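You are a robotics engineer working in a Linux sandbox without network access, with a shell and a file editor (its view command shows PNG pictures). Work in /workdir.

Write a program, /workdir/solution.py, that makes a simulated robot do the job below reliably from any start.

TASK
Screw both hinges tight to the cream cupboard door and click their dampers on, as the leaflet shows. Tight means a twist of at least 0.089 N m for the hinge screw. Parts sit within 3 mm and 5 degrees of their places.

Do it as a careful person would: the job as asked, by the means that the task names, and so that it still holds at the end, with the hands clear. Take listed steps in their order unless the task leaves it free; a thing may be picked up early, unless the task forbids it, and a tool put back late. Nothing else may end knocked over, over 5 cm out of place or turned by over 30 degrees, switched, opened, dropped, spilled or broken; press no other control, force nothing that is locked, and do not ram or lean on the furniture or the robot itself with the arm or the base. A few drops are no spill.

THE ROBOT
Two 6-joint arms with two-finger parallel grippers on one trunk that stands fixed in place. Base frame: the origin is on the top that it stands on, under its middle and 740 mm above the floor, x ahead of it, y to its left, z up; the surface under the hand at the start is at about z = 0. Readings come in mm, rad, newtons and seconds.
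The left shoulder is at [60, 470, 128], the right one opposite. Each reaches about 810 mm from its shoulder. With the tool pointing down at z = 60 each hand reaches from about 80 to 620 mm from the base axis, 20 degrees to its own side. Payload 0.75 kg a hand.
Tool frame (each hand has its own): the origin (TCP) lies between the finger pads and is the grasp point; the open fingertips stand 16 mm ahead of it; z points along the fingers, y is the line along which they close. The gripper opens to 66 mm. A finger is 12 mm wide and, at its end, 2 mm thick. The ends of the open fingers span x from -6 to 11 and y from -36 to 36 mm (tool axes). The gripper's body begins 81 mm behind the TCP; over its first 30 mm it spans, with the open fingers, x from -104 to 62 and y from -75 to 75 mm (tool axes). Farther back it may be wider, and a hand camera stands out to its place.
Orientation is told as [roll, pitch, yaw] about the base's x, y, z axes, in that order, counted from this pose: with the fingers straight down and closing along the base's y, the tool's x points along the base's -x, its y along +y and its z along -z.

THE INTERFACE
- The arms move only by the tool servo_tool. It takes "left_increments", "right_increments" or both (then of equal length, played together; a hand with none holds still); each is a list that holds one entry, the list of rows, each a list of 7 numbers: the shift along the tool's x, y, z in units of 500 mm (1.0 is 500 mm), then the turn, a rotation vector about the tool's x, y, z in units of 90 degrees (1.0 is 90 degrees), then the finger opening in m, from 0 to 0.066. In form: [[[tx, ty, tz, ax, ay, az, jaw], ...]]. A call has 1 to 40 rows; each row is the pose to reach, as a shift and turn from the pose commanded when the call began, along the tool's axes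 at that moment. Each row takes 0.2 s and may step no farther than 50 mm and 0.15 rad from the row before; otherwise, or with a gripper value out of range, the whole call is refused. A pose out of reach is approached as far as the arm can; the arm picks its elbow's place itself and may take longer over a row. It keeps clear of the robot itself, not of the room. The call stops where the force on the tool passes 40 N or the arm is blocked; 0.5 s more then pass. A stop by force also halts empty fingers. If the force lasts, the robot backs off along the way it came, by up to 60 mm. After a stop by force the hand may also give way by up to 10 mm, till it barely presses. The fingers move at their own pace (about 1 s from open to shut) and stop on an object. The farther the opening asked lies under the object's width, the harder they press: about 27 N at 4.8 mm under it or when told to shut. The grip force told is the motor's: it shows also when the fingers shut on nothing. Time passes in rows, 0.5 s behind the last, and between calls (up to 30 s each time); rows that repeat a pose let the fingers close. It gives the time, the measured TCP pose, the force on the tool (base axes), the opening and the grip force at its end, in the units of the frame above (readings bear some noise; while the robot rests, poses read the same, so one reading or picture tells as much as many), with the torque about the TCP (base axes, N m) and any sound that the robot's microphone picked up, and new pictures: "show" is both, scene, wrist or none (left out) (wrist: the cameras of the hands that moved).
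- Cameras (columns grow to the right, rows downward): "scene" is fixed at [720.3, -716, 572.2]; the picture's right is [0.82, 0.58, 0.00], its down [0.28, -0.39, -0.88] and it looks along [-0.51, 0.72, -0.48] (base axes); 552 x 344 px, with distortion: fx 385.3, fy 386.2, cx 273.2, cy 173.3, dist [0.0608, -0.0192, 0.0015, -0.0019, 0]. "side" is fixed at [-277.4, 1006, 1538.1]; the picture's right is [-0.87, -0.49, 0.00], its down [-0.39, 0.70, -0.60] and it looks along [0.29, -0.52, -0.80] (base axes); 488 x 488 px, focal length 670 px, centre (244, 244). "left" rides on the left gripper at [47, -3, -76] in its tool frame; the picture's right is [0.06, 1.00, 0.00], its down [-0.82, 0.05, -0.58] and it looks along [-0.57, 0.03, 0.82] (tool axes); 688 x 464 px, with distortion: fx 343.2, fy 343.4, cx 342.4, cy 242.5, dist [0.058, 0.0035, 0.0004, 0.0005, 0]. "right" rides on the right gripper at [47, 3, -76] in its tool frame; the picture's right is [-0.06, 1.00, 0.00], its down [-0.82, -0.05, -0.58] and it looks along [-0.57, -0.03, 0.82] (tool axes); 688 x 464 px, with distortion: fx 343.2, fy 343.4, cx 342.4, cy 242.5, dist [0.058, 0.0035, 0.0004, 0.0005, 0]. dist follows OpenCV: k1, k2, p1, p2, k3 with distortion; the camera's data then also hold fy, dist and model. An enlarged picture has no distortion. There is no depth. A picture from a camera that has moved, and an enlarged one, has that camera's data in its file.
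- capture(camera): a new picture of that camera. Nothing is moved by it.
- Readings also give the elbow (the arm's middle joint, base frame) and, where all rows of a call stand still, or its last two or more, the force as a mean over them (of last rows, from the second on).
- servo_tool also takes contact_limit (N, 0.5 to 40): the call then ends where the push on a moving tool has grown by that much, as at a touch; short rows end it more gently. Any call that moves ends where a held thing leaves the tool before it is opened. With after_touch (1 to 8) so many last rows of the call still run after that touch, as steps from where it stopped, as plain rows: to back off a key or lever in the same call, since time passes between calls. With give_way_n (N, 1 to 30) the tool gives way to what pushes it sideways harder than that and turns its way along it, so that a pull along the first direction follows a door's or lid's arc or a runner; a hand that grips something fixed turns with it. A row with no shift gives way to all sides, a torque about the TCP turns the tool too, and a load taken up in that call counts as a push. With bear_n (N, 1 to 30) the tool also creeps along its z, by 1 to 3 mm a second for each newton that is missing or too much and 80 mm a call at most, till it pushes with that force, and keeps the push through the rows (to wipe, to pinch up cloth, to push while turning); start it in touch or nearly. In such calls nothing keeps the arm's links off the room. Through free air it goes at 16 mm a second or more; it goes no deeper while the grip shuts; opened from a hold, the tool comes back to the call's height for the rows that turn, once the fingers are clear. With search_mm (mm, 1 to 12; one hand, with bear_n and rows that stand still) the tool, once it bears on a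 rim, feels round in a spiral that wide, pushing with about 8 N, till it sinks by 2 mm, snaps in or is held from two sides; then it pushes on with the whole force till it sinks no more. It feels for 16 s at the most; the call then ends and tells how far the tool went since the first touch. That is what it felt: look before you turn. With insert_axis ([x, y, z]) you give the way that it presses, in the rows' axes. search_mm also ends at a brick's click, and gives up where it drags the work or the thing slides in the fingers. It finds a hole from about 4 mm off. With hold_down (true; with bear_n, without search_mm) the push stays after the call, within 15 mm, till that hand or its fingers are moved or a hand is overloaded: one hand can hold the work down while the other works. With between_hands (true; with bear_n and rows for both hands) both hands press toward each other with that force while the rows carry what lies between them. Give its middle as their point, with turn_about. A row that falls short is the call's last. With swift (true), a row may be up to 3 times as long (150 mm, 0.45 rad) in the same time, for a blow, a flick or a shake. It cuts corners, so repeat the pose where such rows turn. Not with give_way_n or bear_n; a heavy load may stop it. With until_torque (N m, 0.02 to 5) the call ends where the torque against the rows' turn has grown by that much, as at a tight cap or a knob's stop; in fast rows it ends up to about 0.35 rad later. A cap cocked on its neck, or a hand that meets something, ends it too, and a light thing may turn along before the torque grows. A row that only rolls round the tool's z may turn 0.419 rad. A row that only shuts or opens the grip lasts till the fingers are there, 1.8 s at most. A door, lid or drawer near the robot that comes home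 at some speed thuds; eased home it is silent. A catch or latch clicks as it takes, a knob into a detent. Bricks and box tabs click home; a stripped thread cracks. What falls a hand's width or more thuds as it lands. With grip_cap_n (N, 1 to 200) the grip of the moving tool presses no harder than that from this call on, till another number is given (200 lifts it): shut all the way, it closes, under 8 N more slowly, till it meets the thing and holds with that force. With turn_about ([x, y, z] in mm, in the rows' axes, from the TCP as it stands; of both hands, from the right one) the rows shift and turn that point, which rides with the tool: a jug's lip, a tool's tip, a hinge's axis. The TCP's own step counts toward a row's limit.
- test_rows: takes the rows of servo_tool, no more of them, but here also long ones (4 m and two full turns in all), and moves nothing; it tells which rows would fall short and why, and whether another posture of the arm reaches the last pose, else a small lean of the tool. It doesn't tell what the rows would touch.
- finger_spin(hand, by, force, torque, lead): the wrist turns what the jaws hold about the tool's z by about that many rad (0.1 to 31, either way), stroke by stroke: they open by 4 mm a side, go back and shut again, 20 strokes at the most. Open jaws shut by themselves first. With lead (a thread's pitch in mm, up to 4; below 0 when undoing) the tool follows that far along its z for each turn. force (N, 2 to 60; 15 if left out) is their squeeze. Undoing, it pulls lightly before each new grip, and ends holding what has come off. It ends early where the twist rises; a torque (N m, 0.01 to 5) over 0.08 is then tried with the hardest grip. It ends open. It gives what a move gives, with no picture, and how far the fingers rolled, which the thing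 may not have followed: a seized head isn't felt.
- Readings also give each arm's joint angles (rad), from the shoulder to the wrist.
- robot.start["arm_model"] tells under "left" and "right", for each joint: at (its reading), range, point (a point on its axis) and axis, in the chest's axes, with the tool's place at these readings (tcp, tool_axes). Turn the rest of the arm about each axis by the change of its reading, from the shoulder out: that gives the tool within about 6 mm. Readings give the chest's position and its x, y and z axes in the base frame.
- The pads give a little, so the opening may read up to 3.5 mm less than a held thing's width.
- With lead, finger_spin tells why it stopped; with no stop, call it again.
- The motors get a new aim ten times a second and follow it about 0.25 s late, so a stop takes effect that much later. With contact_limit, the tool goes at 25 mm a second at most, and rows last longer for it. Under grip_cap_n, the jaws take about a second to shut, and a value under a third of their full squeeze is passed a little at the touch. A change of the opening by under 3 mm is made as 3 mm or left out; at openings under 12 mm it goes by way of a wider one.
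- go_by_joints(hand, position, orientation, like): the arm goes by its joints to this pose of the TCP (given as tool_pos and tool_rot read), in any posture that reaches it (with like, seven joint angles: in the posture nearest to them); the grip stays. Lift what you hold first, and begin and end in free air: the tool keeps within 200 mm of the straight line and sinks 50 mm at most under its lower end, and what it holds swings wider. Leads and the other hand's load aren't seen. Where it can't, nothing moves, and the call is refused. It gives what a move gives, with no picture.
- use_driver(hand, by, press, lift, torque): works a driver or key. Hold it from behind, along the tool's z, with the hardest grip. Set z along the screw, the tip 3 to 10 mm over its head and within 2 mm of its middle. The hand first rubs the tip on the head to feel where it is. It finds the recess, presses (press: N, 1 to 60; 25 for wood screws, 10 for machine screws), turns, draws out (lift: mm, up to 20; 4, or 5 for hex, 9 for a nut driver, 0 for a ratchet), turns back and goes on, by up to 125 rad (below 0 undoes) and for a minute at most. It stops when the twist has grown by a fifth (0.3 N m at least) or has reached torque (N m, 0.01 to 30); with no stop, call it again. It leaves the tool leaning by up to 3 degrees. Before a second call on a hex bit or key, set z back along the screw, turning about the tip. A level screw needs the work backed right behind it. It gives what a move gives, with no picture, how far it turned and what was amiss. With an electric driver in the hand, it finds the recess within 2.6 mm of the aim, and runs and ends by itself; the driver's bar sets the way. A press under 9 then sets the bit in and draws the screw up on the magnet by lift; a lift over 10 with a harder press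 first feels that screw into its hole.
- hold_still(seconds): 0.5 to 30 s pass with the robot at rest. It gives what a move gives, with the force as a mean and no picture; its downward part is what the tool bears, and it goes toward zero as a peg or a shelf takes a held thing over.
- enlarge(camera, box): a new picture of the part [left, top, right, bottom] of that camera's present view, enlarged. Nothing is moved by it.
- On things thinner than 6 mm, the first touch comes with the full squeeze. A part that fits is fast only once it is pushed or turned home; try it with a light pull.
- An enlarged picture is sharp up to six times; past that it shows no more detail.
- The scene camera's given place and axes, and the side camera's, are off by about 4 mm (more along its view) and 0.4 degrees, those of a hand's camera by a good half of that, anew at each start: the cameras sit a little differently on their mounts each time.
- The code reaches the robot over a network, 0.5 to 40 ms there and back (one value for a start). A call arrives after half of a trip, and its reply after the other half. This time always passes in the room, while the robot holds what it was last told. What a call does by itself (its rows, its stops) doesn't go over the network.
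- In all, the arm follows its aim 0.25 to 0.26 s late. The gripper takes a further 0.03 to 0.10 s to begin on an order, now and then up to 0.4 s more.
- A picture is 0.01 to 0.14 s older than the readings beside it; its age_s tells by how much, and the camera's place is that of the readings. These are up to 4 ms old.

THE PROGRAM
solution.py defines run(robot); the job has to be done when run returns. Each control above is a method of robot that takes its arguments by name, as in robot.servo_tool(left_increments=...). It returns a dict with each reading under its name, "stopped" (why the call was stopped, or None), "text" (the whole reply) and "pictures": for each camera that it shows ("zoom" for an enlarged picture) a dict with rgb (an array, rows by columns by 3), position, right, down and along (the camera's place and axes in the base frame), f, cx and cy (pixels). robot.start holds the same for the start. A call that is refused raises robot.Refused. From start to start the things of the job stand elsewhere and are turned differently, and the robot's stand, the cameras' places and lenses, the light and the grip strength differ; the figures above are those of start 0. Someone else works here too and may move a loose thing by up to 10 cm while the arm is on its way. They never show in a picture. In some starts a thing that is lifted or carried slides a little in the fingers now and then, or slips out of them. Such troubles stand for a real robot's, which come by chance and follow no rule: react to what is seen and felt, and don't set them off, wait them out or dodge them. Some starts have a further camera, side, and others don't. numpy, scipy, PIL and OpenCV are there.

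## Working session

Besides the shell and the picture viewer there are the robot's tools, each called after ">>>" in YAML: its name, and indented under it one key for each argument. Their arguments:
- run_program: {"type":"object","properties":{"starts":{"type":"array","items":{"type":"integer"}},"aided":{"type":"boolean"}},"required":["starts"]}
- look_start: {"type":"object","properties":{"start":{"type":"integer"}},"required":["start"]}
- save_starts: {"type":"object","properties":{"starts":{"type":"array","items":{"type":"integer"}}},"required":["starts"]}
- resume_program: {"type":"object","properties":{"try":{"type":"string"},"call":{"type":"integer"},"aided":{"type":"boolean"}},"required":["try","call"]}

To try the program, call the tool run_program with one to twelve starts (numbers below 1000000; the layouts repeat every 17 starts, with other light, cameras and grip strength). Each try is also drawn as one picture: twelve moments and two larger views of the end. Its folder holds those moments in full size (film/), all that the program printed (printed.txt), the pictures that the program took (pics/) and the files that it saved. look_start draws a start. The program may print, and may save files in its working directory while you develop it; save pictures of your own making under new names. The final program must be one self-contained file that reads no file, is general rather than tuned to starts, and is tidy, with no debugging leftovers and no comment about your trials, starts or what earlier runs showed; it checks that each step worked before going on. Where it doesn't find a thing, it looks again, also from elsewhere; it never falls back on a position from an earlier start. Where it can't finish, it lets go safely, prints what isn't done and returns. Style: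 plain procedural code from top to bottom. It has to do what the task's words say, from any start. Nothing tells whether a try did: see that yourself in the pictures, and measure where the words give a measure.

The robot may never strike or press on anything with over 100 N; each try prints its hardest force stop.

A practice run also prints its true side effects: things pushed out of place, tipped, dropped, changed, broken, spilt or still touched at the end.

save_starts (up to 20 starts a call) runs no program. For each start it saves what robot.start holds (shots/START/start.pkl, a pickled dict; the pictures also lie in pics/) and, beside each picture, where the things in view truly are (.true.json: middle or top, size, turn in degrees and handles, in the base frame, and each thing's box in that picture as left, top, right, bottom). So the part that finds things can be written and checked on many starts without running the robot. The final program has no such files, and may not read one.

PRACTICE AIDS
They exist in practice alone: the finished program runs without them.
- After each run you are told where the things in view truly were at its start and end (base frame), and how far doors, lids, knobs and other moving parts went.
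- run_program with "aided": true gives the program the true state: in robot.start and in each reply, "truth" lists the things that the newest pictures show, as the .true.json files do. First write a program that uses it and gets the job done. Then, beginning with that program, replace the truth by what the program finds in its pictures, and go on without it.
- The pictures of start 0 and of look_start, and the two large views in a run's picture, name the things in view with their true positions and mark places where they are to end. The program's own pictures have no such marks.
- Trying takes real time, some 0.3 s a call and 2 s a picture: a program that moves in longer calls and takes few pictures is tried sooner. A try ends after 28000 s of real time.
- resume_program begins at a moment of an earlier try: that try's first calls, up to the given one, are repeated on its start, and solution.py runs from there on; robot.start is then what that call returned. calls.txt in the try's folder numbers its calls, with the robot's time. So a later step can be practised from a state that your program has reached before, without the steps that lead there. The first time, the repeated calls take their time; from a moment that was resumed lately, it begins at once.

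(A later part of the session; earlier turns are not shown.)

View /workdir/v/ends.png

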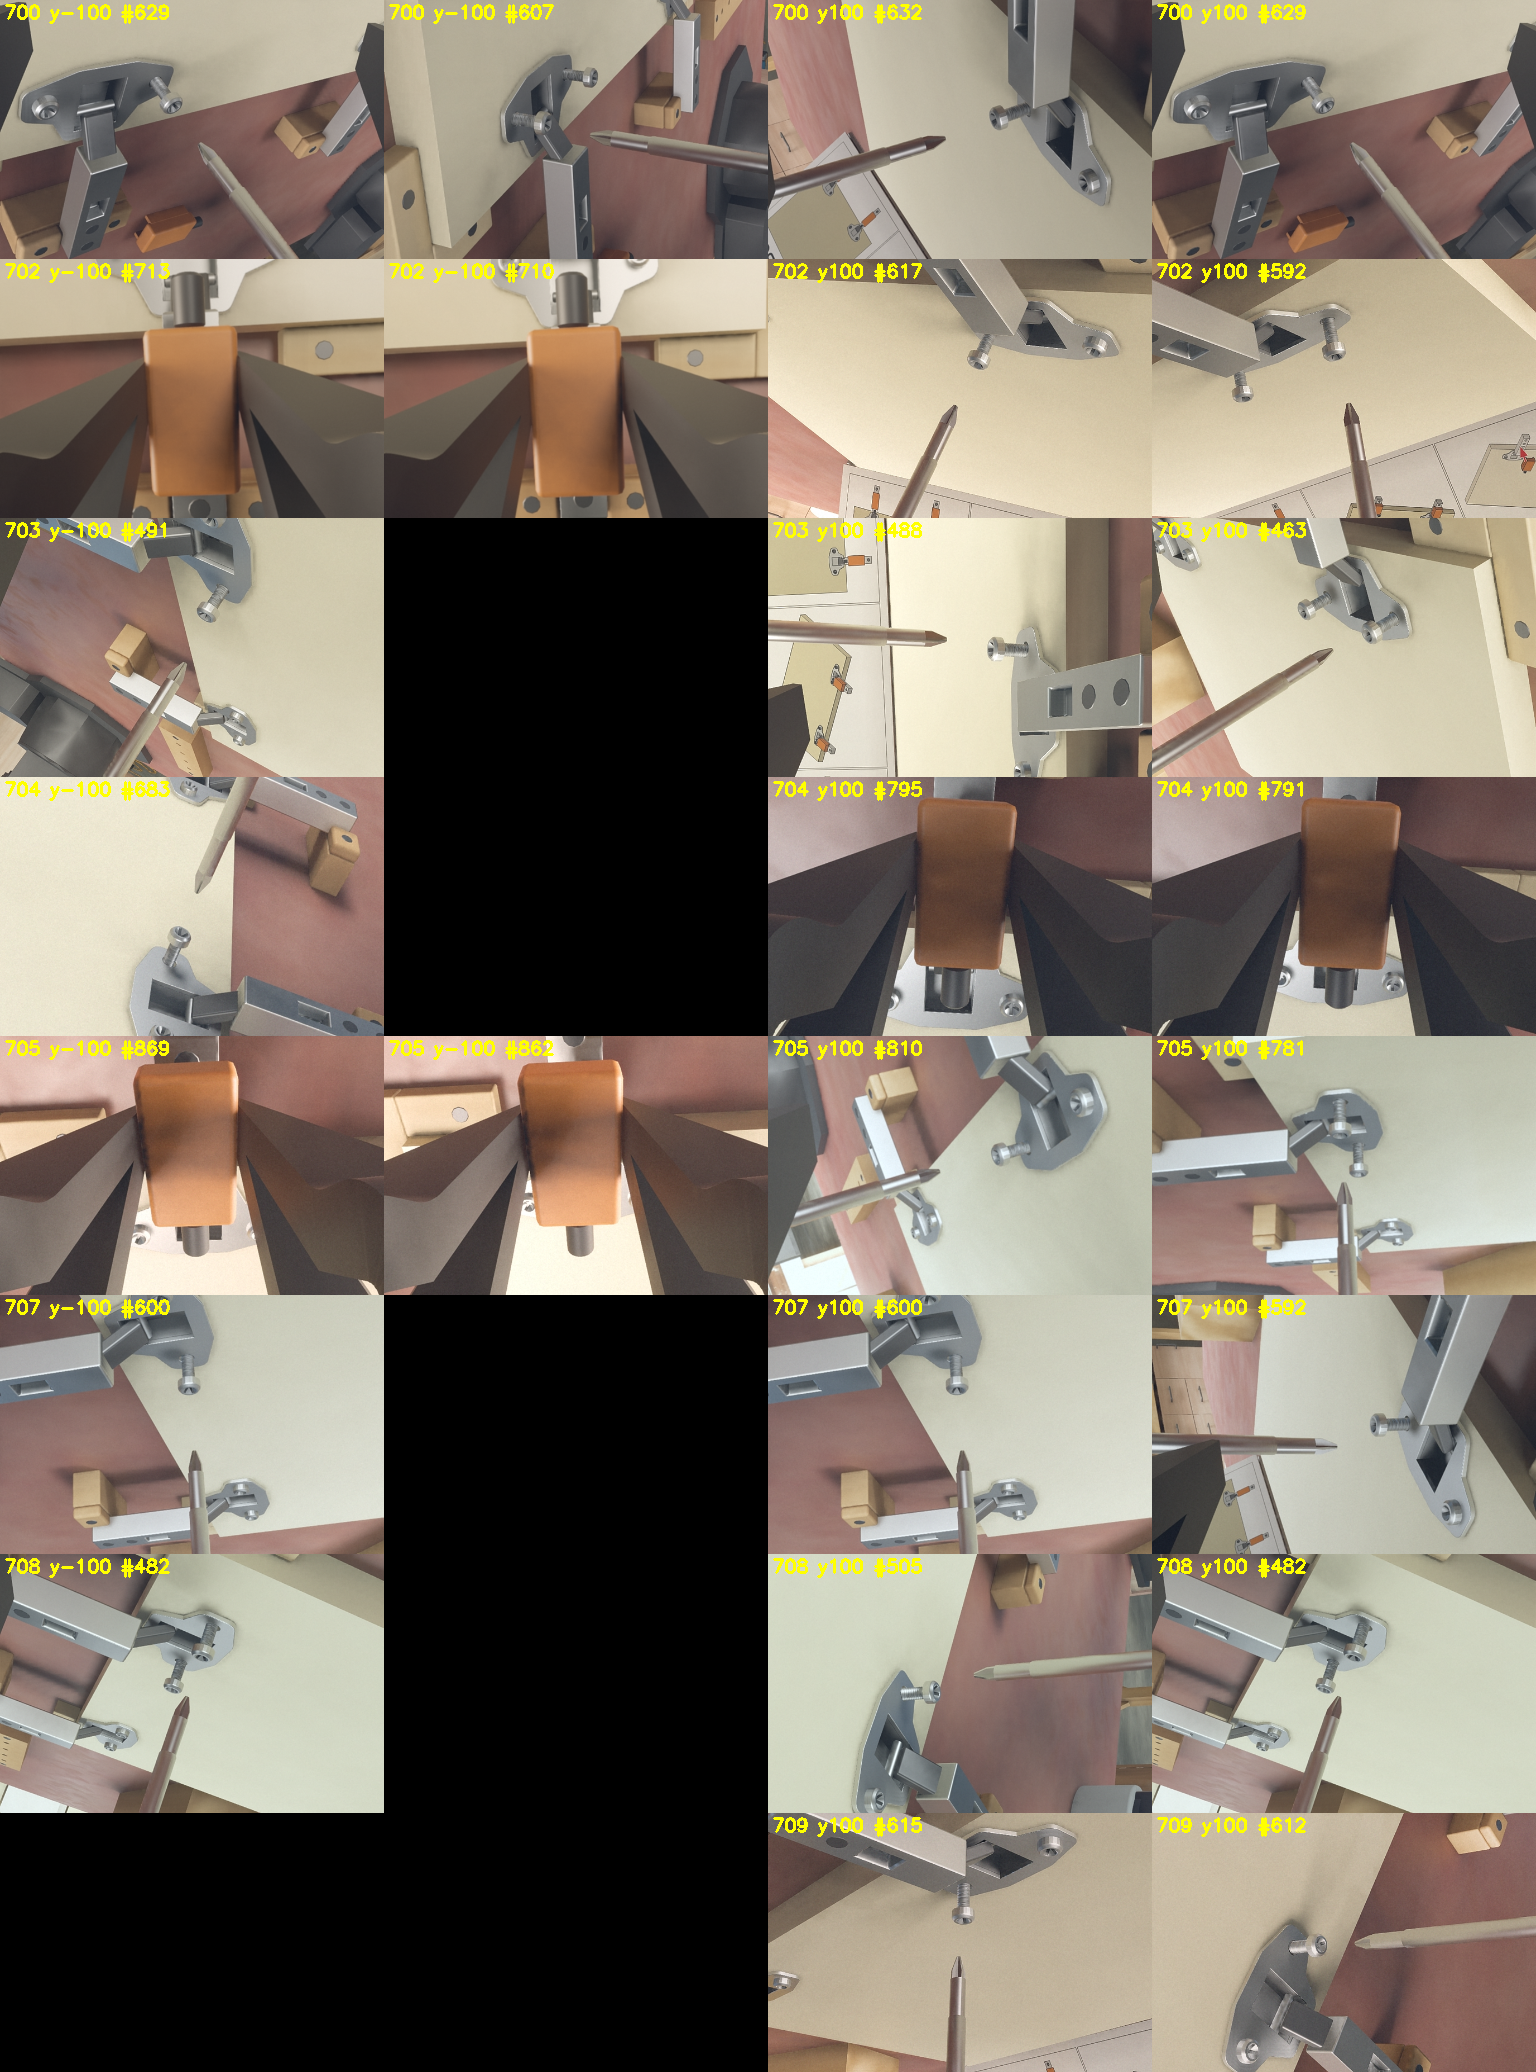

